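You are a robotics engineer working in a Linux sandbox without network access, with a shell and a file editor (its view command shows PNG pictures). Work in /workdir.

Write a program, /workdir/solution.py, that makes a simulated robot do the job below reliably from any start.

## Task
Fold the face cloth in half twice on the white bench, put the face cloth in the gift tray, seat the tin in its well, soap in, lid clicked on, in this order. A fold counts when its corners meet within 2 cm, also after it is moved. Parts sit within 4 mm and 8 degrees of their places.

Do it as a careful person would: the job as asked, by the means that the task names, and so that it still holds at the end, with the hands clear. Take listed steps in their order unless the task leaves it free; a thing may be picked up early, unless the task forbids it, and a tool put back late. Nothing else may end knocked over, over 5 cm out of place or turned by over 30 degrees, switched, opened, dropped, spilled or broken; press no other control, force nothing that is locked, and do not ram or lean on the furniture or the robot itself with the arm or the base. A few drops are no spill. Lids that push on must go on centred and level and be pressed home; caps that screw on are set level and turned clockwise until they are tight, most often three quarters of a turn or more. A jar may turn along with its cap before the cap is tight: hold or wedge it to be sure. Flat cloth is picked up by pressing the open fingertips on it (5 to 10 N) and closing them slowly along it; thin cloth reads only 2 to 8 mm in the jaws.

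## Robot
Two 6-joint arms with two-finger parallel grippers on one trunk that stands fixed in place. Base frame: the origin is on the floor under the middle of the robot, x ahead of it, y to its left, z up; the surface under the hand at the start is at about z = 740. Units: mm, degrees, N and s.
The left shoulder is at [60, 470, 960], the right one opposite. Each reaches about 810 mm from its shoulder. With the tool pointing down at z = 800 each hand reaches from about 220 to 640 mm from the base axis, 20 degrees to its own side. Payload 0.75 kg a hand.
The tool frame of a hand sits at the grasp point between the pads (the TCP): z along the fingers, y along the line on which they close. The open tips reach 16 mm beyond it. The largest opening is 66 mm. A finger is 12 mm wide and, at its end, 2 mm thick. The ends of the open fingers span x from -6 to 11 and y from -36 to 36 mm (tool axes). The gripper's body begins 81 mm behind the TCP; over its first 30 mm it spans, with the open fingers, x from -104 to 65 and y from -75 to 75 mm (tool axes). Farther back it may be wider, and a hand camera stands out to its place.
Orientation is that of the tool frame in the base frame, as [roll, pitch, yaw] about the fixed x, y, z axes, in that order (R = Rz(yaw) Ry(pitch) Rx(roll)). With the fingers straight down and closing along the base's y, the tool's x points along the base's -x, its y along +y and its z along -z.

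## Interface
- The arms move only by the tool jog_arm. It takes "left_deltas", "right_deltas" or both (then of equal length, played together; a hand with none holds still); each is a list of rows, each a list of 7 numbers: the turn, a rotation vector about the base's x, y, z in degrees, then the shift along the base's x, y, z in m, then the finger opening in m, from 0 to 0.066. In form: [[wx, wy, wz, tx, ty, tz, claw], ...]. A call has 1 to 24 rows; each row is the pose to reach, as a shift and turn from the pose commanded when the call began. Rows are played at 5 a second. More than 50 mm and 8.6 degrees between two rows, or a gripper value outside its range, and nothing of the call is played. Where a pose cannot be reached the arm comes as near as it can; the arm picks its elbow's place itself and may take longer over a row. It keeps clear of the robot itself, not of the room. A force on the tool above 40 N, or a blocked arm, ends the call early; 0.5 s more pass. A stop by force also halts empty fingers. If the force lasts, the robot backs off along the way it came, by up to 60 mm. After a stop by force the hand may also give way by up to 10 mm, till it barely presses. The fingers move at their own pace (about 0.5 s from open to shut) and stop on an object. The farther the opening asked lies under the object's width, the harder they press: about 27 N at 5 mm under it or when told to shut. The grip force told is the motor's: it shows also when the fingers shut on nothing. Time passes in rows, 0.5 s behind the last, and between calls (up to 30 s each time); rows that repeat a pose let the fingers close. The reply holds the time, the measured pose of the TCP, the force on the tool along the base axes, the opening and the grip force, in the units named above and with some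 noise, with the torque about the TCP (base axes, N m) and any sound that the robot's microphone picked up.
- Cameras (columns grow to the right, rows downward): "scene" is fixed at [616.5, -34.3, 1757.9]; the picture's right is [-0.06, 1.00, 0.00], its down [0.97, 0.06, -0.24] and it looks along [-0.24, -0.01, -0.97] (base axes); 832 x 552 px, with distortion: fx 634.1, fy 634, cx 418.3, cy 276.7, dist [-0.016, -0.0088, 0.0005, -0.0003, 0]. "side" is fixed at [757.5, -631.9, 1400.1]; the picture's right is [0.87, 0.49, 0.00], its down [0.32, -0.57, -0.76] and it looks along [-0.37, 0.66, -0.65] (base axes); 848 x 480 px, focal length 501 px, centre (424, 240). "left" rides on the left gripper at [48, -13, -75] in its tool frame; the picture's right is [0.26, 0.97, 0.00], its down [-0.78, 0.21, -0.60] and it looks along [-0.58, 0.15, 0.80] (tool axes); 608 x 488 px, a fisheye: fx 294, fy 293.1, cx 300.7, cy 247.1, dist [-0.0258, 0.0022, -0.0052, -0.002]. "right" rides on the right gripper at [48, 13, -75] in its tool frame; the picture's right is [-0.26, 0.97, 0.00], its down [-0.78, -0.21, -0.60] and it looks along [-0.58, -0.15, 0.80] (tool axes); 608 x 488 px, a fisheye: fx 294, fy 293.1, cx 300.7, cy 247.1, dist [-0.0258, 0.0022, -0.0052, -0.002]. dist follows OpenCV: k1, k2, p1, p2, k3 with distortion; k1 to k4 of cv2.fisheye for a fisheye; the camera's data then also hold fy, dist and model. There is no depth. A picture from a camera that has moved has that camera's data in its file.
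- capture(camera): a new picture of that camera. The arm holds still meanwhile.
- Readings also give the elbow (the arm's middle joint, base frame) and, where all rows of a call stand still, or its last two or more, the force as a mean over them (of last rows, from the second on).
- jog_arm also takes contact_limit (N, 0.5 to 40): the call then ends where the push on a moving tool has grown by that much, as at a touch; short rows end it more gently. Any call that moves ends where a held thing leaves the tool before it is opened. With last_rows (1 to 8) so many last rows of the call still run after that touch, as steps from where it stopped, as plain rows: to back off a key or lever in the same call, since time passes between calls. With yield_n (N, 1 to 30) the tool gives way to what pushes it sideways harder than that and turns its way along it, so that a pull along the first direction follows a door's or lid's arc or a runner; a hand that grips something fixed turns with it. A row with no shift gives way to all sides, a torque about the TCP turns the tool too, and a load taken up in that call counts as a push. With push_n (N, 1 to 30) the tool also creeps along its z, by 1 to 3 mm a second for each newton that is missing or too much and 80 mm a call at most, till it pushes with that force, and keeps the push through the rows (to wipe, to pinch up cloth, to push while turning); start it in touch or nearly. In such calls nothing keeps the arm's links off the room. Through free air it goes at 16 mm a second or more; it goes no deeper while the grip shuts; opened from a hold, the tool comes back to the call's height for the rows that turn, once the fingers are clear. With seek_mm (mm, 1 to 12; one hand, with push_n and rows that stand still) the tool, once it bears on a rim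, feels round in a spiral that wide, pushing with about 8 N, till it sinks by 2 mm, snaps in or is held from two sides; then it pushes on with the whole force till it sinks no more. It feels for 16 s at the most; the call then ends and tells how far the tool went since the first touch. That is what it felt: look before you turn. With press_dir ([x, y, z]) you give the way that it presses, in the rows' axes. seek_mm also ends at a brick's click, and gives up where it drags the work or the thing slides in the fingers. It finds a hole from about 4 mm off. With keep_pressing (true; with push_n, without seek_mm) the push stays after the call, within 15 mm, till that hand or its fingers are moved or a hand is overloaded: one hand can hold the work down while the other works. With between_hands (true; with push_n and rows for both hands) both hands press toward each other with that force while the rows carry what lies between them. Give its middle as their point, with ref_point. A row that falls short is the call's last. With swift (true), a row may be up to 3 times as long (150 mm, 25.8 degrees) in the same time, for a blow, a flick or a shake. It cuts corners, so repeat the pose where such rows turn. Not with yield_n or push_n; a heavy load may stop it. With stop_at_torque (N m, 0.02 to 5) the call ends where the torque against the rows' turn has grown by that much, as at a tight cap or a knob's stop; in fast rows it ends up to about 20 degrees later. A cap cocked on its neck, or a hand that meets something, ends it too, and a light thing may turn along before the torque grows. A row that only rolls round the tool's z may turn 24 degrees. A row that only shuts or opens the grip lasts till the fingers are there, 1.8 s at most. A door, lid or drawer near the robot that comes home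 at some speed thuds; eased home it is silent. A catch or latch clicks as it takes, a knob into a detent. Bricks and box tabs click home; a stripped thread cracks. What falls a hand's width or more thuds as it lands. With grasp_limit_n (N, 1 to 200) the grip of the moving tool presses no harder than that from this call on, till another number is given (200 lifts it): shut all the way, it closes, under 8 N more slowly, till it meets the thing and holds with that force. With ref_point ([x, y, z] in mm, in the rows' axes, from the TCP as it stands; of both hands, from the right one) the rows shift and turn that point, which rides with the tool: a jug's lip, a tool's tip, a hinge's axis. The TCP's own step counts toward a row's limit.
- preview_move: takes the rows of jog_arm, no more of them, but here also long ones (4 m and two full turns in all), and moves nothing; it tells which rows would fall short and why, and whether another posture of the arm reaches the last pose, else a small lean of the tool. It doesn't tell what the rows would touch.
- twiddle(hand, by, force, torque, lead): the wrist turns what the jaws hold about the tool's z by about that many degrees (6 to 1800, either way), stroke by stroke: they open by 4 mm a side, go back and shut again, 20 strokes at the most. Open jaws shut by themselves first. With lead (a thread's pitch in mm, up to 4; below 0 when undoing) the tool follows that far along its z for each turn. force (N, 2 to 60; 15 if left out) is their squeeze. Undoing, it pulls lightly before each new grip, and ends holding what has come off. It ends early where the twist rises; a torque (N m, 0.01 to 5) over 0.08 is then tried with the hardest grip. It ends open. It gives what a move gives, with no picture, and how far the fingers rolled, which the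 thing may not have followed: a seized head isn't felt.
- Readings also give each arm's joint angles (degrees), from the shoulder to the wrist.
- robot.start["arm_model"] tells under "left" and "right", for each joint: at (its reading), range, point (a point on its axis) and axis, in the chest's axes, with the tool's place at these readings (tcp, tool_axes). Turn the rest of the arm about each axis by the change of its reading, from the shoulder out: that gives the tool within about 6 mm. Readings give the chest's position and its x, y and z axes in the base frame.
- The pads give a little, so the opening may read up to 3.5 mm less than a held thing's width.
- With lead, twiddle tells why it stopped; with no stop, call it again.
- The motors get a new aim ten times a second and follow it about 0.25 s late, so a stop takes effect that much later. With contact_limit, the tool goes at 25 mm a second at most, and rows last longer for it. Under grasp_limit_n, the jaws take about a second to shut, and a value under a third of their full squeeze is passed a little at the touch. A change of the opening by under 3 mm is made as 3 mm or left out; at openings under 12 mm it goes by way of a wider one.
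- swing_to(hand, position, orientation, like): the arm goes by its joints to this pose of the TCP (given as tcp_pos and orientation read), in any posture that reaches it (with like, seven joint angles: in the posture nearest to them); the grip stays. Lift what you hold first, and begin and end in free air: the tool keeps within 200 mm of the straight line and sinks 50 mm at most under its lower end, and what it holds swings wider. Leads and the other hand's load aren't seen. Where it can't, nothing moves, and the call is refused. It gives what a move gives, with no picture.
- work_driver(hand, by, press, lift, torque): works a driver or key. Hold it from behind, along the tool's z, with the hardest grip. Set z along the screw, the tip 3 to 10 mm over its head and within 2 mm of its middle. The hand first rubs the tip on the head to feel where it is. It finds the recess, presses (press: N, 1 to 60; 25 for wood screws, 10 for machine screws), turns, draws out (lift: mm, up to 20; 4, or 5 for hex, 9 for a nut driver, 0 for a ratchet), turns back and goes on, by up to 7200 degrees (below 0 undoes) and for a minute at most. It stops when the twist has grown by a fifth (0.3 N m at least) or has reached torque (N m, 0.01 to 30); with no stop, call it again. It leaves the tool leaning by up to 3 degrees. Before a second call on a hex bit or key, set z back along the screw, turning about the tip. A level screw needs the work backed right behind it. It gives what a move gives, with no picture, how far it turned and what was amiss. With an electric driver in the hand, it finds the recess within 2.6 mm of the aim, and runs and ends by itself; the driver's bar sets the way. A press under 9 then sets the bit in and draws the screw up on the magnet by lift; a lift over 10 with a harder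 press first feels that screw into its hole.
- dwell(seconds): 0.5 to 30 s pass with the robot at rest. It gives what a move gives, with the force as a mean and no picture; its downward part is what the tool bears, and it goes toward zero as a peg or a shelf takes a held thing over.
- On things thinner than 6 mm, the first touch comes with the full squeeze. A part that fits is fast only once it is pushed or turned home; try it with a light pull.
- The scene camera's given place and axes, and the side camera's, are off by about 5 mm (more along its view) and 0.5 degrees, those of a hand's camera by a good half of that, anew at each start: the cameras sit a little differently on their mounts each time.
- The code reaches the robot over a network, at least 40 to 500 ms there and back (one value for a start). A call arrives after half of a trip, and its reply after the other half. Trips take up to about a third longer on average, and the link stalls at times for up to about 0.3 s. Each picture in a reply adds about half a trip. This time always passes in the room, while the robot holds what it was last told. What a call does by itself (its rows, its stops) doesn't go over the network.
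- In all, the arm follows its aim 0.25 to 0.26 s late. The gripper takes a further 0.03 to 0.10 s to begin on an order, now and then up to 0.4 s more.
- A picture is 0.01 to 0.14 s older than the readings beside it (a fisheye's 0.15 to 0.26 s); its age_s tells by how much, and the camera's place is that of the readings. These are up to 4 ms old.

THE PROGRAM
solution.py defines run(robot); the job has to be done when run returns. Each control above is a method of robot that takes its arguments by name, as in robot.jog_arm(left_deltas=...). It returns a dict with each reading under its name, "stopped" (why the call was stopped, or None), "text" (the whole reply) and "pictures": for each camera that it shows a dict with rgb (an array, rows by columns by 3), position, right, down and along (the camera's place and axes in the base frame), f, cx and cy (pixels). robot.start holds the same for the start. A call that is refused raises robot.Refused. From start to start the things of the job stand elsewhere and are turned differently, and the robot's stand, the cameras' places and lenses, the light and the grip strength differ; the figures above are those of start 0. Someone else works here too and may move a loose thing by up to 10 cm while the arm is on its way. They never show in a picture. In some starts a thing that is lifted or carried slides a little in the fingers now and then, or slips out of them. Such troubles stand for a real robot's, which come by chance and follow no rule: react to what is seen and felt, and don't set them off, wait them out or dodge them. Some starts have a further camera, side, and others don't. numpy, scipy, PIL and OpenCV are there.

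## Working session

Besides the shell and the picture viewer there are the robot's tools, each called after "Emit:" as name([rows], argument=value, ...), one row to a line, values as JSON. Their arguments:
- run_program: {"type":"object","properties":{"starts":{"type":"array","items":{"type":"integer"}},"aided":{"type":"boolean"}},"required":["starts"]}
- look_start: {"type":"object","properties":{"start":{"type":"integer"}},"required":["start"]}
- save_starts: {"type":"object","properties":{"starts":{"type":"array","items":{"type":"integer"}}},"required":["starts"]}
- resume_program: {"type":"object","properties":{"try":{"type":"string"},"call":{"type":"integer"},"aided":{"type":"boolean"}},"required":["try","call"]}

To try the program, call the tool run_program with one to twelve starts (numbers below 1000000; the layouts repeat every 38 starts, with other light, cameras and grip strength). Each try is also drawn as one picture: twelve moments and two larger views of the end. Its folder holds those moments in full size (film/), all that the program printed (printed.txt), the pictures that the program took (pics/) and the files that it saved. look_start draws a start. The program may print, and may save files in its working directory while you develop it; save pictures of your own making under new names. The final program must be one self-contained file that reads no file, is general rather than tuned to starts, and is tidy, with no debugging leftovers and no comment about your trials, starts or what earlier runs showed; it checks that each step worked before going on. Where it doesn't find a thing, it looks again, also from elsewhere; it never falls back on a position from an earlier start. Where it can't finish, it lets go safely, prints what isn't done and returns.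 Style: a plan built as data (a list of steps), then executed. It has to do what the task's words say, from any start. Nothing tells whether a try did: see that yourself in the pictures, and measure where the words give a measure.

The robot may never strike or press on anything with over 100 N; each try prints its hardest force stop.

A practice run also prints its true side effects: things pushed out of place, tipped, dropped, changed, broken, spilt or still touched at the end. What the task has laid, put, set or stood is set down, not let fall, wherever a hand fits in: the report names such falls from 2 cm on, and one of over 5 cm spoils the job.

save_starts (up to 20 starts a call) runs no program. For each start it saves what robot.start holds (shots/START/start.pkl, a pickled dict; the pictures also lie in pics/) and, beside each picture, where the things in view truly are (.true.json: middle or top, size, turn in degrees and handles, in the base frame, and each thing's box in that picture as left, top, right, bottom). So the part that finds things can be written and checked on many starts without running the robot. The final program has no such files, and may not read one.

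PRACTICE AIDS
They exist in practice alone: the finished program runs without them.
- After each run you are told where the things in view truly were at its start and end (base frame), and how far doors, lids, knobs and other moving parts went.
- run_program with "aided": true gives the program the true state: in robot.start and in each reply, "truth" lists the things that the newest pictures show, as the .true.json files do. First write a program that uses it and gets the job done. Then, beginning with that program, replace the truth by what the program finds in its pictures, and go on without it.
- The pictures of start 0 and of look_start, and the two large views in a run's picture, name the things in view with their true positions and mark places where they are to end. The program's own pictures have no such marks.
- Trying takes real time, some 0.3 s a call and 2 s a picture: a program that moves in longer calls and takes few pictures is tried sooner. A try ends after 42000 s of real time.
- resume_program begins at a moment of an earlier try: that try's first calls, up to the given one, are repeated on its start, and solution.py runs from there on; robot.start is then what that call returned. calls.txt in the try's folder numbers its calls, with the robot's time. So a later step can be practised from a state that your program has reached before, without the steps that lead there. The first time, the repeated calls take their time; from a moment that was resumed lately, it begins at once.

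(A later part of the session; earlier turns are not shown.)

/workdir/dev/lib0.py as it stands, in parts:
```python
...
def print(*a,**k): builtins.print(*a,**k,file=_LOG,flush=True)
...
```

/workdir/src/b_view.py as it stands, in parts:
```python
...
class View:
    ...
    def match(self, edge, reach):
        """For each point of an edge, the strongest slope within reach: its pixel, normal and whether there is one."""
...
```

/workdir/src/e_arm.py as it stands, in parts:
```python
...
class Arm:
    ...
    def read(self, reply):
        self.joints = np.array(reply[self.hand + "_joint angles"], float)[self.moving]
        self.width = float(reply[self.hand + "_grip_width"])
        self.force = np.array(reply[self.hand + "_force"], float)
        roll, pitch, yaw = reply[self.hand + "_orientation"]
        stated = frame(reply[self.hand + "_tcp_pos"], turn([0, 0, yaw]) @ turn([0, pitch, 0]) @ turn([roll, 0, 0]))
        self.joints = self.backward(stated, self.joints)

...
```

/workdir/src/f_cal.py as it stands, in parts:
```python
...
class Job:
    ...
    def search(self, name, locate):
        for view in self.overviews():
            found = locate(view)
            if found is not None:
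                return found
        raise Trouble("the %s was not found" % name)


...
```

```bash
cd /workdir && cat > dev/t81.py <<'EOF'
import re,glob,sys
import numpy as np
for rn in sys.argv[1].split(','):
  for run in sorted(glob.glob('runs/%s_*'%rn),key=lambda r:int(r.split('start')[1])):
    L=open(run+'/out.txt').read().split('\n'); part=None; lastjog=None; out=[]
    for i,l in enumerate(L):
        m=re.match(r'## held (\w+)',l)
        if m: part=m.group(1); held=l
        if l.startswith('miss'): miss=l; pre=lastjog
        if 'jog_arm' in l and ' l n' in l: lastjog=l
        if l.startswith('short') and part==sys.argv[2]:
            v=lambda s:np.array([float(x) for x in re.findall(r'-?\d+\.?\d*',re.search(r' l n\d+ \[([^\]]*)\]',s).group(1))])
            F=re.search(r'F\[([^\]]*)\]',lastjog).group(1); F0=re.search(r'F\[([^\]]*)\]',pre).group(1)
            ms=re.search(r'\[([^\]]*)\] (\d+\.\d)',miss)
            print(run[5:].ljust(13),'short %4.1f'%float(l.split()[1]),'miss',ms.group(1).ljust(14),'t',ms.group(2),'move',np.round(v(lastjog)-v(pre),1),'F',F0,'->',F,'tips',re.search(r'tips-top (\[[^\]]*\])',held).group(1))
        if part==sys.argv[2] and (l.startswith('lid [') or l.startswith('press')): print('      ',l[:60])
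EOF
python3 dev/t81.py 034,028 lid
```

```text
034_start115  short  0.3 miss  0.1 -0.2  4.6 t 0.4 move [-0.9  0.1 -9.3] F 1.  0.1 2.2 ->  1.5 -1.8  1.7 tips [-3.5 -0.6 -9. ]
       lid [ 0.4 -0.3  1.5] 0.4217010954135975
       lid [ 0.3 -0.3  1.6] 0.6454280101777272
       press 19 
       press 26 snap
       lid [-0.5  0.8  0.5] 0.7448123785858726
034_start122  short  3.9 miss -0.1  0.6  4.9 t 0.2 move [ 0.3 -1.1 -6.5] F  2.7 -1.1  1.8 -> -2.2  1.4  4.6 tips [ 2.1 -0.8 -8.7]
034_start122  short  3.6 miss 0.1 0.  4.     t 0.2 move [ 0.5 -0.5 -5.8] F  2.4 -1.   2.6 ->  0.8 -0.7  3.7 tips [ 2.4 -0.7 -9. ]
034_start124  short  2.7 miss -0.   0.6  4.1 t 0.0 move [ 0.6 -0.9 -6.4] F -1.5  2.   2.1 -> -8.2  7.4  1.8 tips [ 2.7 -1.3 -7.4]
034_start124  short  5.1 miss -0.6  0.7  5.2 t 0.0 move [ 2.2 -2.2 -5.1] F -3.5  4.   2.8 -> -10.5   9.2   4.4 tips [ 2.6 -1.4 -7.4]
034_start124  short  4.7 miss 0.2 0.3 4.9    t 0.0 move [ 0.7 -1.1 -5.4] F  4.3 -2.2  1.1 ->  3.7 -2.4  4.3 tips [ 2.5 -1.2 -6.4]
034_start124  short  3.9 miss 0.1 0.6 4.4    t 0.3 move [ 2.  -2.  -5.3] F  3.8 -1.   2.6 -> -12.3   9.9   2.  tips [ 2.3 -1.9 -3.5]
034_start124  short  5.3 miss -0.1 -0.7  5.6 t 0.0 move [-0.1 -1.  -5.5] F 1.2 0.2 2.2 -> -6.5  4.   5.4 tips [ 2.1 -0.9 -1.1]
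034_start125  short -3.4 miss 0.1 0.6 3.2    t 1.7 move [ -0.7   0.5 -11.4] F -2.2  2.9  1.6 -> 11.7 -7.8 -2.5 tips [ 1.5 -0.9 -7.1]
       lid [0.2 0.  1.5] 0.43207431674437036
       lid [ 0.4 -0.   1.3] 0.23274416422035726
       press 19 snap
       lid [-0.6  0.4  0.3] 0.5970998871488074
034_start129  short  5.2 miss -1.2 -0.   4.2 t 0.1 move [ 2.1 -0.6 -3.8] F -3.   3.6  2.4 -> -7.8  5.5  3.6 tips [-1.1  0.1 -8.5]
034_start129  short  0.2 miss -1.1  0.2  6.  t 0.0 move [  1.3  -1.  -10.4] F  3.1 -1.5  2.2 -> -9.   6.9  1.6 tips [-1.3 -0.8 -8.4]
       lid [ 0.5 -0.5  1.3] 0.3252856185940745
       lid [ 0.6 -0.5  1.3] 0.33074381747444104
       press 19 
       press 26 snap
       lid [-0.7  0.8  0.2] 0.49655824772139556
034_start131  short  1.0 miss  0.8 -0.8  8.8 t 2.1 move [ -1.5   0.  -13. ] F 1.8 0.6 2.  ->  8.3 -5.9 -0.4 tips [-0.6 -2.3 -9.8]
       lid [ 3.7 -1.9  4.8] 13.26962956120987
       lid [ 3.6 -1.9  4.9] 13.38266097773972
       press 8 
       lid [-0.6  0.5  1.2] 0.3614284015809148
       lid [-0.7  0.5  1.2] 0.3808514799100921
       press 19 snap
       lid [-0.2  0.8  0. ] 0.5233560394571052
034_start133  short  4.8 miss -0.4 -0.6  4.8 t 0.1 move [ 0.  -0.6 -5.2] F 1.4 0.5 1.5 -> -5.5  4.6  5.9 tips [-1.4  3.1 -9.8]
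034_start133  short  0.4 miss -0.1  0.1  4.1 t 0.2 move [ 1.3 -2.5 -8.9] F  2.1 -0.5  1.4 -> -2.4  3.6  2.2 tips [ -1.1   2.6 -10. ]
       lid [ 0.4 -0.5  1.4] 0.48878228978161314
       lid [ 0.5 -0.5  1.5] 0.3731040229694993
       press 19 snap
       lid [-0.6  0.5  0.3] 0.4706962686791724
034_start136  short  4.0 miss  0.4 -0.2  6.5 t 0.2 move [ 0.1 -0.3 -7.3] F  1.7 -0.3  1.6 -> -3.   2.1  5.1 tips [-0.2  0.9 -6.9]
034_start136  short  5.0 miss -0.6 -0.8  4.8 t 0.0 move [ 1.2 -1.1 -4.7] F -1.2  1.8  2.2 -> -0.2 -1.2  7.5 tips [-0.8  0.  -1.2]
034_start136  short -0.1 miss  0.3 -0.4  5.7 t 0.1 move [ -0.4   0.  -10.5] F 1.  0.6 2.2 -> -0.1 -0.1  2.6 tips [-0.5  0.4 -1.3]
       lid [-0.9  0.1  1.4] 0.34265326277259245
       lid [-0.7  0.1  1.3] 0.31791871594110255
       press 19 snap
       lid [-0.5  0.6  0.2] 0.4776366405825226
034_start137  short  3.7 miss  0.1 -0.5  4.8 t 0.0 move [ 1.3 -1.  -5.9] F  2.6 -1.3  2.4 -> -0.7  0.   5.3 tips [ 1.7  0.4 -8.6]
034_start137  short -0.8 miss -0.7  0.6  5.  t 0.2 move [ -0.8   0.4 -10.8] F  1.9 -1.4  2.1 -> -0.1  0.5  2.7 tips [ 1.3  0.8 -9. ]
       lid [-1.2  0.7  1.6] 0.37277470916760275
       lid [-0.3  0.7  1.3] 0.2481879481416171
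       press 19 snap
       lid [-0.4  0.7  0.1] 0.3127336115541647
034_start138  short  0.7 miss -0.1 -1.   5.  t 0.2 move [-1.3  1.2 -9.3] F 0.5 0.2 1.3 ->  0.8 -1.1  3.  tips [-0.5 -0.3 -8.5]
       lid [ 0.7 -1.   1.2] 0.2806691099369898
       lid [ 0.7 -0.9  1.4] 0.35236974888453554
       press 19 snap
       lid [-0.7  0.2  0.3] 0.42185587116081374
034_start139  short  4.7 miss -1.  -0.2  4.4 t 0.3 move [ 1.  -0.2 -4.8] F  1.3 -1.   1.6 -> -2.6  3.1  7.  tips [-2.8  1.3 -8.5]
034_start139  short  1.7 miss -0.7 -0.2  4.  t 0.1 move [ 0.5 -0.7 -7.8] F  1.  -1.2  2.8 -> -6.2  6.1  1.9 tips [-2.3  1.2 -9.6]
       lid [ 0.3 -0.9  1.7] 0.4566224428416562
       lid [ 0.3 -0.9  1.5] 0.33445324636329504
       press 19 snap
       lid [-0.7  0.1  0.3] 0.5557018487267724
034_start151  short  1.8 miss -0.1  1.2  6.  t 0.1 move [ 0.2 -2.2 -9.3] F  0.4 -0.6  1.1 -> -7.   5.6  1.8 tips [-2.6  2.3 -9.8]
       lid [1.9 0.3 1.3] 0.48224439591654544
       lid [1.9 0.3 1.3] 0.4009812375826189
       press 19 
       press 26 snap
       lid [-0.8  1.4  0.3] 0.48998810855592073
028_start76   short -0.9 miss  0.  -0.1  4.3 t 0.0 move [ -0.5   0.7 -10.1] F  1.8 -1.7  2.9 -> -3.   2.5  2.2 tips [ 1.8 -2.4 -8.3]
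       lid [-0.7  1.   1.7] 0.6681667156797885
       lid [-0.3  1.   1.6] 0.46938592634435883
       press 19 snap
       lid [-0.5  1.1  0.6] 0.6144149805627378
028_start78   short -1.3 miss  0.3 -0.2  5.4 t 0.1 move [ -1.    0.9 -11.9] F  2.  -0.7  2.8 -> -3.2  2.   1.4 tips [ 0.1 -0.2 -7.3]
       lid [-0.4  1.1  1.4] 0.3563190791848667
       lid [0.  1.1 1.4] 0.3307181456209546
       press 19 
       press 26 snap
       lid [-0.8  0.7  0.2] 0.4723681520148587
028_start79   short  0.9 miss -0.8 -0.5  7.1 t 0.0 move [  1.    0.2 -11.3] F  3.  -0.8  2.3 ->  2.1 -2.6  1.7 tips [ 0.8  0.4 -4. ]
       lid [-0.6  0.3  1.3] 0.4768840385945106
       lid [-0.1  0.1  1.2] 0.2846906200818919
       press 19 
       press 26 snap
       lid [-0.5  0.7  0.1] 0.4578747143262698
028_start80   short  0.8 miss 0.3 0.3 5.2    t 0.9 move [-0.7  0.2 -9.5] F -1.5  1.6  2.9 ->  2.1 -0.3  1.3 tips [ 0.6  0.  -8.6]
       lid [-0.9  0.6  1.5] 0.5977434044211358
       lid [-1.   0.6  1.5] 0.4210937642031838
       press 19 
       press 26 snap
       lid [-0.8  0.3  0.4] 0.6160578990979038
028_start81   short -1.7 miss -0.3  0.6  4.5 t 0.0 move [ -1.1   0.2 -10.7] F -0.4  1.3  1.7 -> -9.2  4.6  1.9 tips [-0.5  0.1 -9.3]
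       lid [-0.7  0.6  1.6] 0.6407955238640106
       lid [-1.1  0.6  1.6] 0.5807444154689814
       press 19 
       press 26 snap
       lid [-0.7  0.6  0.3] 0.5973066718376819
028_start85   short  3.7 miss  0.2 -0.4  4.8 t 0.1 move [ 0.5 -0.9 -6.1] F -1.3  2.4  2.8 ->  1.7 -1.2  4.5 tips [ 0.2 -0.6 -7.5]
028_start85   short  1.4 miss -0.2 -0.2  4.3 t 0.3 move [ 1.1 -0.4 -8.6] F 1.1 0.5 2.8 -> -4.2  4.1  3.1 tips [ 0.1 -0.5 -7.1]
       lid [0.6 1.2 1.7] 0.43171950207795273
       lid [0.6 1.2 1.8] 0.4144793598783023
       press 19 snap
       lid [0.1 1.6 0.5] 0.4113486527121822
028_start88   short  5.4 miss -0.1 -0.6  5.2 t 0.3 move [ 1.5 -1.6 -5. ] F -0.2  0.4  2.1 -> -9.2  5.7  4.5 tips [-1.1  0.4 -8.6]
028_start88   short -0.9 miss 0.6 0.1 4.4    t 0.0 move [ -1.7   0.5 -10.4] F 1.1 0.4 2.5 -> -2.5  2.5  2.4 tips [-1.1 -0.2 -7.9]
       lid [-0.6 -0.   1.4] 0.3161923261299529
       lid [-1.6  0.1  1.5] 0.3728182211430662
       press 19 
       press 26 snap
       lid [-1.   0.4  0.5] 0.5957616227484562
028_start89   short -0.6 miss  0.2 -0.2  4.7 t 0.2 move [ -2.1   0.6 -10. ] F 1.5 0.5 3.  -> -1.1  0.1  2.9 tips [-0.1  0.2 -9.4]
       lid [ 0.9 -0.3  1.3] 0.45718878778267386
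       lid [ 0.9 -0.3  1.4] 0.2700610850841735
       press 19 snap
       lid [-0.5  0.5  0.2] 0.471425337704304
028_start92   short -0.1 miss -0.3  0.4  4.7 t 0.2 move [-0.7 -0.7 -9.7] F  1.8 -1.4  1.9 -> 0.6 0.6 3.  tips [ 0.9 -0.6 -7.1]
       lid [0.2 1.2 1.5] 0.34926805218192314
       lid [-0.2  1.2  1.4] 0.21765518412364848
       press 19 
       press 26 snap
       lid [-0.7  0.6  0.5] 0.49021578613466305
028_start97   short  0.3 miss -0.4 -0.3  3.3 t 2.1 move [ 1.6 -0.8 -7.6] F -0.4  0.6  2.3 -> -5.3  3.   2.2 tips [-0.   0.5 -7.2]
       lid [0.1 0.1 1.6] 0.4904206555445084
       lid [0.1 0.1 1.5] 0.44379865394017104
       press 19 snap
       lid [-0.7  0.3  0.4] 0.5700423036324491
028_start102  short  4.9 miss -0.   0.1  5.7 t 0.2 move [ 1.1 -1.4 -5.4] F  2.6 -1.   2.2 -> -8.8  5.5  5.5 tips [-2.4  0.7 -8.5]
028_start102  short  0.7 miss -0.9  0.1  5.1 t 0.4 move [ 1.2 -1.9 -9.3] F  1.7 -0.7  1.9 -> -6.8  4.   2.1 tips [-1.9  0.9 -8.6]
       lid [ 1.2 -0.3  1.7] 0.4997155932660123
       lid [ 1.1 -0.3  1.7] 0.4838123696893798
       press 19 
       press 26 snap
       lid [-0.9  0.7  0.7] 0.7370597111589574
028_start107  short  4.1 miss -0.7 -0.   4.6 t 0.5 move [ 1.6 -1.8 -5.6] F -0.2  0.1  2.8 -> -0.4  0.6  6.1 tips [-0.2 -0.6 -9. ]
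028_start107  short  4.3 miss -0.4 -0.3  4.1 t 0.3 move [ 1.1 -1.3 -5. ] F  1.5 -0.9  1.9 -> 0.3 0.4 4.6 tips [ 0.  -1.3 -9.2]
028_start107  short -1.2 miss -0.3  0.7  5.1 t 0.1 move [ -0.8  -0.2 -11.3] F 1.5 0.1 1.9 -> -0.4  2.2  3.2 tips [ 1.7 -2.7 -8.7]
       lid [-0.3  0.5  1.4] 0.4077509626009264
       lid [-0.6  0.5  1.6] 0.5320048558044751
       press 19 snap
       lid [-0.6  0.7  0.4] 0.4735336095174353
```

```bash
cd /workdir && cat dev/t67.py; python3 dev/t67.py 034 fold2,under3,pinch3,lift3,down3,open3,carried 0 115 136 151 138 139 133
```

```text
from ld import *
load(globals())
I=lambda a:' '.join('%3d'%round(x) for x in np.ravel(a))
tags=sys.argv[2].split(','); cycles=[int(c) for c in sys.argv[3]]
for run in sorted(glob.glob('runs/%s_*'%sys.argv[1]),key=lambda r:int(r.split('start')[1])):
    st=run.split('start')[1]
    if sys.argv[4:] and st not in sys.argv[4:]: continue
    R=Replay(run[5:]); pr=R.d['extra']['probe']; idx=[i for i,p in enumerate(pr) if p[0]=='fold2']+[len(pr)]
    for cyc,(i,j) in enumerate(zip(idx,idx[1:])):
        if cyc not in cycles: continue
        Q=pr[j-1][7]; print(st,'cyc',cyc,{k:Q[k] for k in('gap','steep','tip3','lean') if k in Q}); K=None; seen=set()
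        for p in pr[i:j]:
            if p[5] is not None: K=p[5]
            if p[0] not in tags or p[0] in seen: continue
            seen.add(p[0]); c=place(inverse(K),p[2]); w=p[4]['left']; t=place(inverse(K)@p[8]['left'],[(3.5,w/2+2,16),(3.5,-w/2,16)])
            print('   %-8s'%p[0],' |'.join(I(c[k]) for k in(3,0,1,2)),'|| lo',I(t[0]),'up',I(t[1,[0,2]]),'w %4.1f'%w,'s %d'%np.linalg.norm(p[2][:,None,:2]-p[2][:,:2],axis=2).max())
115 cyc 0 {}
   fold2     19   7   3 | 12   6   9 |  0  -5  12 | 10  -3  22 || lo -551 -72 220 up -499 220 w 49.7 s 22
   under3    30   4   3 | 26   2   9 | 21  -5  20 | 30  -3  45 || lo  30 -22   2 up  50  16 w 22.8 s 12
   pinch3    33   2   8 | 34   3  12 | 28  -4  26 | 27  -4  44 || lo  38 -22   8 up  47  14 w  9.1 s 9
   lift3     48 -18  42 | 50 -16  47 | 39 -24  58 | 29 -23  73 || lo  54 -42  45 up  60  53 w  8.0 s 21
   down3     36  -5  26 | 34  -5  34 | 25 -13  46 | 19 -12  63 || lo  40 -25  31 up  47  38 w  8.0 s 18
   open3     33  -7   5 | 15  -6   9 |  3 -12  28 |  8  -8  37 || lo  20 -23  10 up  67  59 w 65.5 s 30
   carried   33  -7   3 | 15  -8   3 |  3 -22   4 |  6 -16  16 || lo  19 -23 105 up  67 153 w 65.5 s 33
133 cyc 0 {}
   fold2      6   2   3 |  0  -3   9 |  0  -4  15 | 10  -2  23 || lo -494 -143 219 up -442 219 w 50.1 s 10
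   under3    32  -1   2 | 28  -6   9 | 24  -8  18 | 36   0  45 || lo  32 -23   2 up  54  16 w 23.9 s 13
   pinch3    38  -2  10 | 34  -5  15 | 29  -8  24 | 32   0  45 || lo  38 -23   8 up  51  17 w 13.2 s 10
   lift3     54 -22  44 | 48 -25  48 | 40 -28  55 | 33 -20  75 || lo  55 -42  44 up  63  55 w 12.0 s 21
   down3     41  -2  31 | 35  -7  39 | 28  -9  47 | 26  -2  67 || lo  39 -26  32 up  48  42 w 12.0 s 15
   open3     20  -2   8 | 17  -4  20 |  9  -3  35 | 20   4  51 || lo  19 -25  12 up  67  60 w 65.9 s 13
   carried    4  -6   3 | -5  -5   7 |  0  -3  14 | 10   3  22 || lo  18 -22 106 up  66 154 w 65.9 s 17
136 cyc 0 {}
   fold2      7   8   3 |  1   4   9 | -1  -1  14 |  7   2  22 || lo -474 -81 217 up -422 216 w 49.9 s 12
   under3    18   0   3 | 18   2  13 | 17  -4  20 | 26   1  50 || lo  27 -21   1 up  48  16 w 23.4 s 10
   pinch3    25   0   3 | 24   2  18 | 23  -3  25 | 22   2  50 || lo  34 -21   7 up  45  15 w 12.2 s 5
   lift3     51 -23  35 | 43 -22  49 | 39 -27  55 | 29 -22  78 || lo  55 -45  43 up  62  53 w 11.0 s 22
   down3     38  -9  17 | 31  -7  32 | 28 -10  41 | 20  -6  65 || lo  41 -27  26 up  50  35 w 10.9 s 17
   open3     25   0   8 | 16  -1  15 |  8  -8  23 | 10  -1  42 || lo  22 -27   6 up  69  54 w 65.6 s 18
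   carried   28   5   3 | 16   7   4 | 10  -4   6 | 12   1  22 || lo  21 -26 100 up  68 148 w 65.6 s 20
138 cyc 0 {}
   fold2     16   2   3 | 10   5   9 | -1  -2  12 | 10  -2  23 || lo -469 -65 218 up -417 218 w 49.8 s 17
   under3    25  -2   3 | 20  -4  17 | 21  -8  18 | 30   1  44 || lo  28 -22   1 up  48  15 w 22.1 s 12
   pinch3    35  -3  12 | 29  -7  20 | 29  -9  26 | 27  -1  45 || lo  37 -23  10 up  46  16 w  9.2 s 9
   lift3     51 -23  40 | 43 -24  48 | 40 -26  57 | 30 -19  74 || lo  54 -41  44 up  60  53 w  8.9 s 21
   down3     37  -4  30 | 29  -6  37 | 28  -9  46 | 22  -1  65 || lo  40 -23  32 up  48  40 w  8.9 s 15
   open3     32  -6  12 | 13   0  19 | 11  -4  25 | 13   5  44 || lo  20 -22  12 up  67  60 w 65.7 s 21
   carried   27  -8   5 | 12   2   9 |  2  -5  12 | 11   3  25 || lo  19 -20 106 up  66 154 w 65.7 s 26
139 cyc 0 {}
   fold2      4   2   3 |  1   4   9 | -1   2  14 | 12   2  23 || lo -512 -77 218 up -460 218 w 50.0 s 13
   under3    26  -4   2 | 23  -1   9 | 21  -2  17 | 33  -1  45 || lo  30 -23   1 up  51  15 w 23.2 s 12
   pinch3    35  -2   7 | 31   0  15 | 28  -4  24 | 29  -2  46 || lo  37 -22   7 up  49  16 w 13.0 s 7
   lift3     54 -22  39 | 45 -20  47 | 40 -24  54 | 32 -21  75 || lo  53 -43  42 up  61  53 w 12.1 s 22
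   down3     35  -2  24 | 28   0  32 | 23  -5  41 | 20  -3  63 || lo  38 -22  28 up  48  38 w 11.9 s 15
   open3     16  -1   5 | 12   1  14 |  6  -3  21 | 10   2  45 || lo  19 -22   8 up  67  56 w 66.1 s 10
   carried   -4  -6   3 |-10  -3   8 | -7  -3  14 |  5   3  22 || lo  19 -22 102 up  67 151 w 66.1 s 15
151 cyc 0 {}
   fold2      9   4   3 |  3   6   9 |  0   0  14 | 12   4  22 || lo -564 -102 220 up -511 219 w 50.2 s 12
   under3    29   0   3 | 25   5   8 | 22  -3  16 | 37   0  50 || lo  31 -22   1 up  52  15 w 23.1 s 15
   pinch3    33   0   8 | 30   5  13 | 27  -2  20 | 36  -2  50 || lo  36 -22   5 up  49  14 w 13.5 s 9
   lift3     51 -19  44 | 46 -15  49 | 41 -22  55 | 34 -21  82 || lo  52 -42  43 up  60  54 w 11.9 s 17
   down3     25 -20  16 | 31   0  32 | 25  -6  39 | 22  -7  67 || lo  38 -24  28 up  47  38 w 11.2 s 21
   open3     21  -1   3 | 12   1  16 |  6  -6  23 |  7  -1  45 || lo  19 -23   9 up  66  57 w 65.7 s 15
   carried   20   1   3 |  9   5   3 |  1  -5   4 |  7   1  19 || lo  18 -22 102 up  66 151 w 65.7 s 20
```

```bash
cd /workdir && cat dev/x17.py dev/x18.py; sed -n '/carrying the cloth/,$p' dev/g_fold_032.py
```

```text
LOOKS.update(pinch3=['left'],hang3=['left'],down3=['left'],open3=['left'],carried=['left'])
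STARTS=[0,2,3,4,5,9,12,13,16,21,26,31]
VARIANTS=[dict(gap=14,w0=62,out3=10),dict(gap=15,w0=66,out3=8),dict(gap=18,w0=66,out3=8)]
def experiment(job):
    i=STARTS.index(layout())
    prepare(job); fold_away(job); fold_across(job)
    for cycle in range(3):
        P.update(VARIANTS[(i+i//3)%3],tip3=-22,rise3=24)
        carry_cloth(job,cycle>0)
        c=tcorners()
        if np.linalg.norm(c[:,None,:2]-c[:,:2],axis=2).max()>40: break
    job.survey_cloth()
LOOKS.update(pinch3=['left'],hang3=['left'],down3=['left'],open3=['left'],carried=['left'])
STARTS=[1,6,7,14,17,18,20,29,33,35,36,37]
VARIANTS=[dict(tip3=-32,twist3=20),dict(tip3=-32,twist3=40),dict(tip3=-22,twist3=30)]
def experiment(job):
    i=STARTS.index(layout())
    prepare(job); fold_away(job); fold_across(job)
    for cycle in range(2):
        P.update(VARIANTS[i%3])
        carry_cloth(job,cycle>0)
        c=tcorners()
        if np.linalg.norm(c[:,None,:2]-c[:,:2],axis=2).max()>40: break
    job.survey_cloth()
```

```bash
cd /workdir && sed -n '/^def open_corner/,/^def cloth_is_in/p' runs/032_start76/solution.py | head -120; grep -n '^P *=\|^P.update\|^DRAPE\|^CORNER_IN' runs/032_start76/solution.py; python3 dev/t67.py 032 fold2,under3,pinch3,lift3,down3,open3,carried 0 76 79 89 97
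```

```text
def open_corner(job, azimuth, floor=0.0):
    outline = job.survey_cloth(10.0 + floor)
    corners = corners_of(outline, azimuth)
    azimuth = azimuth_of(corners[2] + corners[3] - corners[0] - corners[1])
    return outline, frame(level(outer_corner(outline, azimuth + 45), BENCH + floor), turn(UP * (azimuth - 90)))


def clamp_corner(job, outline, corner, scoop):
    """The left hand takes all four layers by their faces at the open corner."""
    rig, arm = job.rig, job.rig.left
    poses, openings = corner @ scoop, scoop_openings()
    rig.follow({"left": [tilted_into_reach(arm, moved(poses[0], UP * 110)), moved(poses[0], UP * 50)]}, step=40, opening=openings[0], grasp_limit_n=200)
    rig.settle("left", moved(poses[0], UP * 24), within=2, tries=2)
    probe(job, "hover3", corner)
    rig.follow({"left": poses[:1]}, step=5, hold=1)
    slide_along_bench(rig, poses, openings)
    probe(job, "under3", corner)
    rig.grip(["left"], 0, 3)
    probe(job, "pinch3", corner)


def laying(arm, corner, hold, lowest=2):
    """The poses that let the hanging cloth down and draw it out, until its open corner has come to this frame."""
    inward, axis = corner[:3, :3] @ heading(-45), corner[:3, 1]
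    grip = corner @ hold
    stations = [each[:2] for each in LAYING if each[1] > lowest + 10] + [(0, lowest)]
    tips = [max(P["tip3"], np.interp(height, [2, 26, 56, 92], [0, -12, -27, -45])) for _, height in stations]
    return [tilted_into_reach(arm, nudged(grip, np.r_[inward * back * P["far3"] + UP * height, axis * tip], place(grip, FINGERTIPS)))
            for (back, height), tip in zip(stations, tips)]


def lay_down(job, corner, path, scoop):
    rig, arm = job.rig, job.rig.left
    rig.follow({"left": path}, step=15, hold=2)
    probe(job, "down3", corner)
    if P["rise3"] < 3:
        slide_along_bench(rig, corner @ scoop[::-1], scoop_openings()[::-1])
    elif P["fast3"]:
        rig.grip(["left"], OPEN, 3)
    else:
        rig.trace("left", [moved(corner @ pose, UP * P["rise3"]) for pose in scoop[::-1]], scoop_openings()[::-1])
    probe(job, "open3", corner)
    rig.follow({"left": [moved(arm.pose, UP * 30 - corner[:3, 0] * 15), tilted_into_reach(arm, moved(arm.pose, UP * 100))]}, step=15)
    probe(job, "carried", corner)


def corner_in_tray(job):
    return job.tray @ frame((COMPARTMENT_X - 68, 76, TRAY_FLOOR))


def carry_cloth(job, again=False):
    """Lifts the folded cloth by its open corner and lays it into the tray's compartment."""
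    rig, arm = job.rig, job.rig.left
    outline, corner = open_corner(job, azimuth_of(job.tray[:3, 1]), TRAY_FLOOR) if again else open_corner(job, 0)
    probe(job, "fold2", corner)
    update_tray(job, job.scene)
    P["lean"] = arm.least_lean(lambda lean: [moved(each @ pose, UP * 30) for each in (corner, corner_in_tray(job)) for pose in scooping(lean)[[0, -1]]])
    scoop = scooping(P["lean"])
    clamp_corner(job, outline, corner, scoop)
    hold = scoop[-1]
    rig.follow({"left": laying(arm, corner, hold)[-2:-4:-1]}, step=15, hold=1)
    probe(job, "lift3", corner)
    rig.follow({"left": laying(arm, corner, hold)[-4::-1]}, step=18, hold=3)
    probe(job, "hang3", corner)
    for _ in range(4):
        corner = corner_in_tray(job)
        path = laying(arm, corner, hold, P["rise3"])
        rig.follow({"left": [arm.raised_to(path[0][2, 3]), path[0]]}, step=22, hold=2)
        if update_tray(job, rig.look("scene")) < 8:
            return lay_down(job, corner, path[1:], scoop)


# ---------------------------------------------------------------- packing the tin

CARRY_HEIGHT = 46.0   # of a part's foot above the bench


def righting(pose):
    """The least turn that stands the pose's z axis upright."""
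    return turn(unit(np.cross(pose[:3, 2], UP) + 1e-12) * tilt_of(pose))


def lean_of(pose):
    return 180 - tilt_of(pose)


def facing(pose):
    return azimuth_of(pose[:3, 1]) - 90


def hull_of(part, pose):
    ring = circle(part.radius + 1.5, 1.0, count=12).points
    return place(pose, np.vstack([ring, ring - UP * (part.height + 2)]))


def well_point(job, height):
    return level(place(job.tray, (WELL_X, 0, 0)), BENCH + height)


def well_azimuth(job):
    """The way the left hand faces at the well."""
    square = azimuth_of(job.tray[:3, 0]) + 90
    return square + np.clip(wrapped(job.rig.left.toward(well_point(job, 0)) - square), -45, 45)


def grasp_pose(part, pose, azimuth, lean):
    return frame(pose[:3, 3], righting(pose).T) @ tool_pose(-UP * part.depth, azimuth, lean, point=FINGERTIPS)


def holding(held, top, azimuth):
    """The tool pose that has the held part upright with its top at this point."""
    rotation = righting(held)
    rotation = turn(UP * (azimuth - facing(rotation))) @ rotation
    return frame(top - rotation @ held[:3, 3], rotation)


def best_azimuth(job, part, pose, lean, obstacles):
    """The way to face a part that suits the arm's joints and leaves the fingers room."""
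    arm = job.rig.left

979:P = dict(op1=40, out1=7, roll1=3, back1=35, low1=14, rel1=26, sweep1=5, side1=10, wide1=10, op2=50, out2=8, roll2=6, gx2=71, back2=39, shift2=-4, low2=22, rel2=30, sweep2=5,
76 cyc 0 {'gap': 14, 'steep': 58, 'tip3': -22, 'lean': 2}
   fold2      4   0   3 |  0   1   9 | -1  -7  15 |  9  -6  22 || lo -488 -51 219 up -436 219 w 50.0 s 11
   under3    28  -4   2 | 22  -3  10 | 21 -12  16 | 28  -6  43 || lo  29 -23   2 up  49  16 w 22.5 s 11
   pinch3    35  -3  10 | 28  -3  17 | 26 -12  23 | 26  -6  44 || lo  35 -22   9 up  47  18 w 12.5 s 12
   lift3     52 -24  44 | 44 -24  49 | 40 -31  54 | 31 -26  73 || lo  53 -42  44 up  61  55 w 11.6 s 21
   down3     39  -4  31 | 31  -4  38 | 27 -14  43 | 21  -8  64 || lo  38 -24  31 up  48  41 w 11.6 s 18
   open3     19  -4   7 | 14  -3  18 |  8 -11  25 | 14  -2  48 || lo  18 -23  10 up  66  59 w 65.8 s 13
   carried   -5 -15   3 |-10  -7   8 | -7 -17  14 |  4  -7  21 || lo  18 -20 105 up  65 153 w 65.8 s 15
79 cyc 0 {'gap': 18, 'steep': 58, 'tip3': -22, 'lean': 13}
   fold2      5   3   3 | -1   1   8 |  0  -2  15 | 10  -2  22 || lo -497 -88 219 up -445 219 w 50.2 s 11
   under3    25   1   3 | 22   1  10 | 19  -3  19 | 27  -2  51 || lo  27 -21   2 up  56  19 w 31.4 s 8
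   pinch3    37   3   8 | 31   1  16 | 27  -3  25 | 28  -2  52 || lo  36 -21   9 up  48  17 w 12.9 s 11
   lift3     55 -18  48 | 47 -20  54 | 41 -23  61 | 31 -22  87 || lo  55 -41  49 up  63  60 w 12.0 s 24
   down3     40  -1  29 | 32  -3  36 | 26  -6  45 | 21  -7  72 || lo  39 -24  33 up  49  42 w 11.7 s 20
   open3     14  -1  10 | 13   0  22 |  7  -5  29 | 11  -2  52 || lo  17 -23  14 up  68  59 w 65.9 s 8
   carried   -4  -6   3 |-10  -5   8 | -5  -6  14 |  5   1  22 || lo  16 -19 110 up  66 155 w 65.9 s 16
89 cyc 0 {'gap': 14, 'steep': 58, 'tip3': -22, 'lean': 0}
   fold2      8   3   3 |  1  -2   8 | -1  -2  14 |  8   0  22 || lo -464 -85 218 up -412 218 w 49.9 s 10
   under3    30   2   2 | 29   0  10 | 24  -2  21 | 36   4  45 || lo  35 -22   2 up  55  15 w 21.8 s 13
   pinch3    39   4   5 | 34   0  16 | 28  -2  27 | 32   4  45 || lo  39 -21   8 up  52  17 w 12.9 s 12
   lift3     53 -15  40 | 46 -18  50 | 37 -19  58 | 32 -14  77 || lo  53 -39  45 up  61  57 w 11.7 s 21
   down3     35   1  24 | 30  -3  35 | 22  -4  45 | 20   1  64 || lo  36 -22  29 up  46  39 w 11.7 s 15
   open3     14   1   3 | 11   1  17 |  3   1  32 | 15   6  47 || lo  17 -21  10 up  64  58 w 65.5 s 12
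   carried    0   0   3 | -9  -1   7 | -5   0  14 |  6   5  22 || lo  18 -21 106 up  65 154 w 65.5 s 15
97 cyc 0 {'gap': 14, 'steep': 58, 'tip3': -22, 'lean': 12}
   fold2     10   6   3 |  2   6   8 |  0   5  14 |  9   4  23 || lo -465 -117 218 up -413 218 w 50.0 s 10
   under3    24   1   3 | 23   6  13 | 16   2  21 | 31   3  51 || lo  32 -21   3 up  52  16 w 21.4 s 15
   pinch3    33   4   6 | 29   6  19 | 20   1  24 | 30   3  54 || lo  38 -20   9 up  49  17 w 11.3 s 13
   lift3     50 -19  40 | 41 -15  51 | 32 -20  53 | 29 -18  83 || lo  53 -41  46 up  60  56 w 10.6 s 21
   down3     34  -3  20 | 28   3  40 | 18  -2  41 | 20  -4  70 || lo  37 -23  28 up  46  37 w 10.5 s 16
   open3     14   3   7 |  5   3  22 | -1   2  32 |  7   2  51 || lo  17 -21   9 up  66  56 w 65.9 s 15
   carried   -1   5   3 | -5  12   8 | -5   8  14 |  4   9  23 || lo  17 -20 104 up  65 151 w 65.9 s 9
```

```bash
cd /workdir && python3 dev/t68.py 030 tip3,rise3,fast3 | grep '\.0|\|st'; python3 dev/t68.py 031 tip3,rise3 | grep '\.0|\|st'; python3 dev/t68.py 033 tip3,twist3 | grep '\.0|\|st'; cat dev/x15.py dev/x16.py
```

```text
['tip3', 'rise3', 'fast3'] |st|lo z touch,down,open|w|before c3 c0 c1 (xy rel c2)|dx 3 0 1|dy 3 0 1|mean|z|spread
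 10   2   0| 76.0|  2  14   2|  9   9|  0   9  -7  12 -13   2|  7  -3   0|-18 -10 -10| -1 -14|  3   3  11  26| 14  20
 10   2   0| 81.0|  3  13   4| 11  11|  2   4  -6   1  -8   0| 21   6   5| -4   0  -2|  4   0|  3  11  16  34| 11  26
 10   2   0| 92.0|  6  16   5| 12  12|  6   5  -1   7  -8   7| 10  -2   0| -3  -6  -3| 22   7|  3   4   8  24| 14  25
 10  14   0| 78.0|  1  23   8| 12  12| -1   1  -9   1  -9  -2|-16  -6  -4| -9  -4  -4| -6  -2|  3   8  14  22|  9  19
 10  14   0| 85.0|  3  24   9| 12  11|  1   4  -7   1  -7  -1|-12 -10  -7|-10  -5  -6|-11   2|  3   8  14  22|  9  17
 10  14   0| 97.0|  2  24   8| 12  12|-13  -9 -13  -2  -3  -1| 11   8  -1| -3  -4  -4|  4  -2|  3   9  21  27| 16  13
 10  24   1| 80.0|  3  29  14| 10   9|  7   6  -3   5  -9   1| -2  -9  -2| -7  -5  -5| -2   4|  3   3  10  22| 17  17
 10  24   1| 89.0|  1  31  18| 13  12| -4   0 -10  -4 -11  -4| -9  -8  -4| -5   2  -3|-11   5|  3   8  14  23| 12  18
 10  24   1|107.0|  2  36  22| 12  11|  6   3  -2   2  -5  -1|-12 -15  -5|-10  -8  -5|-10   4|  3   7  14  21| 12  18
 10  28   0| 79.0|  2  28  22| 12  12|-13  -6 -13   0 -15  -2|  3   5   2|  5   3   0|  8   3|  3  10  14  28| 15  13
 10  28   0| 88.0|  2  36  27| 12  11| -1   6  -7   2 -11  -6|-18 -21  -4|-10  -8  -3|-13  -1|  3   7  15  23| 16  28
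 10  28   0|102.0|  0  31  20| 12  11| -4   2  -8   0 -10  -3|-10 -12  -4| -8  -8  -6|-12  -8|  3   7  14  22| 10  21
['tip3', 'rise3'] |st|lo z touch,down,open|w|before c3 c0 c1 (xy rel c2)|dx 3 0 1|dy 3 0 1|mean|z|spread
 -8  20| 76.0|  2  31  12| 10   9|  3   6  -5   7  -9   0| 21   3   1| -8  -7  -8| 10   1|  3   3   5  18| 13  33
 -8  20| 80.0|  3  30  12|  9   9|  2  -1  -5   1 -11  -2|  3  -5  -2| -8  -7  -7|  3   6|  3   3   9  21| 13  18
 -8  20| 88.0|  2  30  11|  8   8|  0   8  -1   9 -15   0| -4   4  -1|-14  -7 -10| 18   3|  3   9  10  21| 17  22
 -8  20| 97.0|  2  27  10| 11  10|  6  10  -7   8  -4   7| -6   6   5| -8   1  -2| -2   3|  3   8  14  20| 13   9
-22  20| 78.0|  2  27   8| 10   9|  5   7  -4   5  -7   0| 30   9   6|-11  -4  -7| 15   0|  3   3   8  24| 14  36
-22  20| 81.0|  2  28   9| 10  10|  3  10  -6   8  -9   2| 32   8   8| -8  -3  -5| 14  -1|  3   3   7  24| 14  36
-22  20| 89.0|  2  29  11| 12  11|  1  -3  -7  -8  -7   0|  0   1   1| -9   0  -1| -2   8|  3   6  12  20| 11  13
-22  20|102.0|  0  27   7|  9   9| 10   7   2   7  -9   0|  8  -4   1| -8  -6  -5|  1  -3|  3   3   4  20| 20  26
-36  20| 79.0|  2  26   8| 12  10|  0   5  -5   3  -7  -2| -2   2   3|-12   0  -2|  3  -7|  3   8  13  21| 10  10
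-36  20| 85.0|  2  27   8| 12  11| -6  -1  -9  -5 -12  -4|  3   0   1| -8  -3  -5| -3  -7|  3   7  13  19| 13  14
-36  20| 92.0|  6  28   9| 12  10| -3  -9  -8  -2 -11  -3|  6   4   1| -5  -6  -2| 12  -2|  3   5   9  17| 11  16
-36  20|107.0|  2  31  13| 11   9|  5   4  -3   5  -9   0|  9   0   4|-10  -7  -5|  1   4|  3   3   9  21| 15  19
['tip3', 'twist3'] |st|lo z touch,down,open|w|before c3 c0 c1 (xy rel c2)|dx 3 0 1|dy 3 0 1|mean|z|spread
-22  30| 83.0|  0  31  10| 12  10|  1   8  -7   6  -8   1|  2  -4  -1| -4  -4  -3| -1   5|  3   5  12  22| 11  14
-22  30| 94.0|  2  32  12| 11  10|  6   8  -4   7  -9   0| 11  -4   3| -4  -5  -1|  7   1|  3   3  10  23| 17  25
-22  30|109.0|  1  30  11| 12  11|-11   1 -23  -8   0  -5|-10   1   2|-13  -2  -2|  4  -9|  3   8  15  26| 25  25
-32  20| 90.0|  4  31  10| 12  11| -3   3 -11   2 -12   0| -2  -6  -1| -9  -7  -5| -2   3|  3   6  13  23| 12  17
-32  20| 96.0|  3  30  10| 14  10| 10   0   1   1  -8   2|  2  -3   3| -5  -6  -5|  2  -2|  3   3   8  20| 18  17
-32  20|111.0|  1  29   8| 12  11| -2   4  -9   5  -8  -2|  0  -6  -1|-10 -11  -8| -1 -12|  3   5  13  22| 10  16
-32  40| 82.0|  2  29  10| 12  11| -5   4 -11   4 -12  -1|  2  -5   3| -6  -3  -5| -6  -7|  3   6  13  22| 12  16
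-32  40|105.0|  3  30  10| 11   9| -1   6 -10   5  -9   4|  5  -5   2|-17  -9  -4| -3  -9|  3   7  11  23| 11  20
-32  40|112.0|  3  32  12| 10   9|  7   5  -3   6  -5   3|  6  -5   1|  3  -2   0| -5   1|  3   3  11  21| 12  21
LOOKS.update(pinch3=['left'],hang3=['left'],down3=['left'],open3=['left'],carried=['left'])
STARTS=[0,2,3,4,5,9,12,13,16,21,26,31]
VARIANTS=[dict(rise3=2,fast3=0),dict(rise3=14,fast3=0),dict(rise3=28,fast3=0),dict(rise3=24,fast3=1)]
def experiment(job):
    i=STARTS.index(layout())
    prepare(job); fold_away(job); fold_across(job)
    for cycle in range(3):
        P.update(VARIANTS[(i+cycle*(1+i//4))%4])
        carry_cloth(job,cycle>0)
        c=tcorners()
        if np.linalg.norm(c[:,None,:2]-c[:,:2],axis=2).max()>40: break
    job.survey_cloth()
LOOKS.update(pinch3=['left'],hang3=['left'],down3=['left'],open3=['left'],carried=['left'])
STARTS=[0,2,3,4,5,9,12,13,16,21,26,31]
VARIANTS=[dict(tip3=-8),dict(tip3=-22),dict(tip3=-36)]
def experiment(job):
    i=STARTS.index(layout())
    prepare(job); fold_away(job); fold_across(job)
    for cycle in range(3):
        P.update(VARIANTS[i%3])
        carry_cloth(job,cycle>0)
        c=tcorners()
        if np.linalg.norm(c[:,None,:2]-c[:,:2],axis=2).max()>40: break
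    job.survey_cloth()
```

```bash
cd /workdir && cat dev/t74.py; python3 dev/t74.py 028,029,030,031,032,033,034 2>&1 | tail -110 | cut -c1-170
```

```text
from ld import *
load(globals())
I=lambda a:' '.join('%3d'%round(x) for x in np.ravel(a))
rows=[];F=[];Y=[]
for rn in sys.argv[1].split(','):
  for run in sorted(glob.glob('runs/%s_*'%rn),key=lambda r:int(r.split('start')[1])):
    d=pickle.load(open(run+'/log.pkl','rb')); pr=d['extra'].get('probe',[]); g={}
    for p in pr: g.setdefault(p[0],p)
    if 'fold2' not in g: continue
    K=g['fold2'][5]; Ki=inverse(K); C=lambda t:place(Ki,g[t][2])
    c,f1,l,dn=C('fold2'),C('fold1'),C('lift2'),C('down2'); tip=place(Ki,g['down2'][3]['right']); lt=place(Ki,g['lift2'][3]['right'])
    aims=[p for p in pr if p[0]=='aim2']; est=place(Ki,aims[-1][5][0]); est0=place(Ki,aims[0][5][0]); cs=place(Ki,g['fold1'][5])
    f=dict(c03x=(f1[0]-f1[3])[0],c03y=(f1[0]-f1[3])[1],c12x=(f1[1]-f1[2])[0],c12y=(f1[1]-f1[2])[1],w=g['down2'][4]['right'],
      tipx=(tip-dn[0])[0],tipy=(tip-dn[0])[1],estx=(est-dn[0])[0],esty=(est-dn[0])[1],l2x=(l[2]-lt)[0],l2y=(l[2]-lt)[1],l2z=(l[2]-lt)[2],l1x=(l[1]-lt)[0],l1z=(l[1]-lt)[2],
      s1x=(l[0]-f1[0])[0],s1y=(l[0]-f1[0])[1],s2x=(dn[0]-l[0])[0],s2y=(dn[0]-l[0])[1],s3x=(c[0]-dn[0])[0],ang=azimuth_of(f1[2]-f1[3]),gy=(lt-f1[2])[1],gx=(lt-f1[2])[0],tipz=tip[2],
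      b0=np.linalg.norm(cs[0]-cs[3]),b1=np.linalg.norm(cs[1]-cs[2]),L=np.linalg.norm(cs[2]-cs[3]),Ln=np.linalg.norm(cs[0]-cs[1]))
    F.append(list(f.values())); Y.append((c[2]-c[0])[:2]); rows.append((Y[-1][0],rn,run.split('start')[1].rjust(3),I(Y[-1]),'|',I(list(f.values())[:4]),'%.1f'%f['w'],I(list(f.values())[5:])))
names=list(f); print(' '*17,*['%3s'%n for n in names])
for r in sorted(rows): print(*r[1:])
F=np.array(F);Y=np.array(Y)
for k in (0,1):
    sel=[]; print('xy'[k],'sd %.1f'%Y[:,k].std())
    for it in range(6):
        def loo(s):
            A=np.c_[np.ones(len(F)),F[:,s]]; H=A@np.linalg.pinv(A); r=(Y[:,k]-H@Y[:,k])/(1-np.diag(H)); return r.std()
        j=min((j for j in range(len(names)) if j not in sel),key=lambda j:loo(sel+[j])); sel.append(j)
        A=np.c_[np.ones(len(F)),F[:,sel]]; b=np.linalg.lstsq(A,Y[:,k],rcond=None)[0]; print('  %.2f'%loo(sel),dict(zip([names[j] for j in sel],b[1:].round(2).tolist())))
Traceback (most recent call last):
  File "/workdir/dev/t74.py", line 10, in <module>
    K=g['fold2'][5]; Ki=inverse(K); C=lambda t:place(Ki,g[t][2])
                        ~~~~~~~^^^
  File "/workdir/src/a_base.py", line 82, in inverse
    return frame(-pose[:3, 3] @ pose[:3, :3], pose[:3, :3].T)
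                  ~~~~^^^^^^^
IndexError: index 3 is out of bounds for axis 1 with size 3
```

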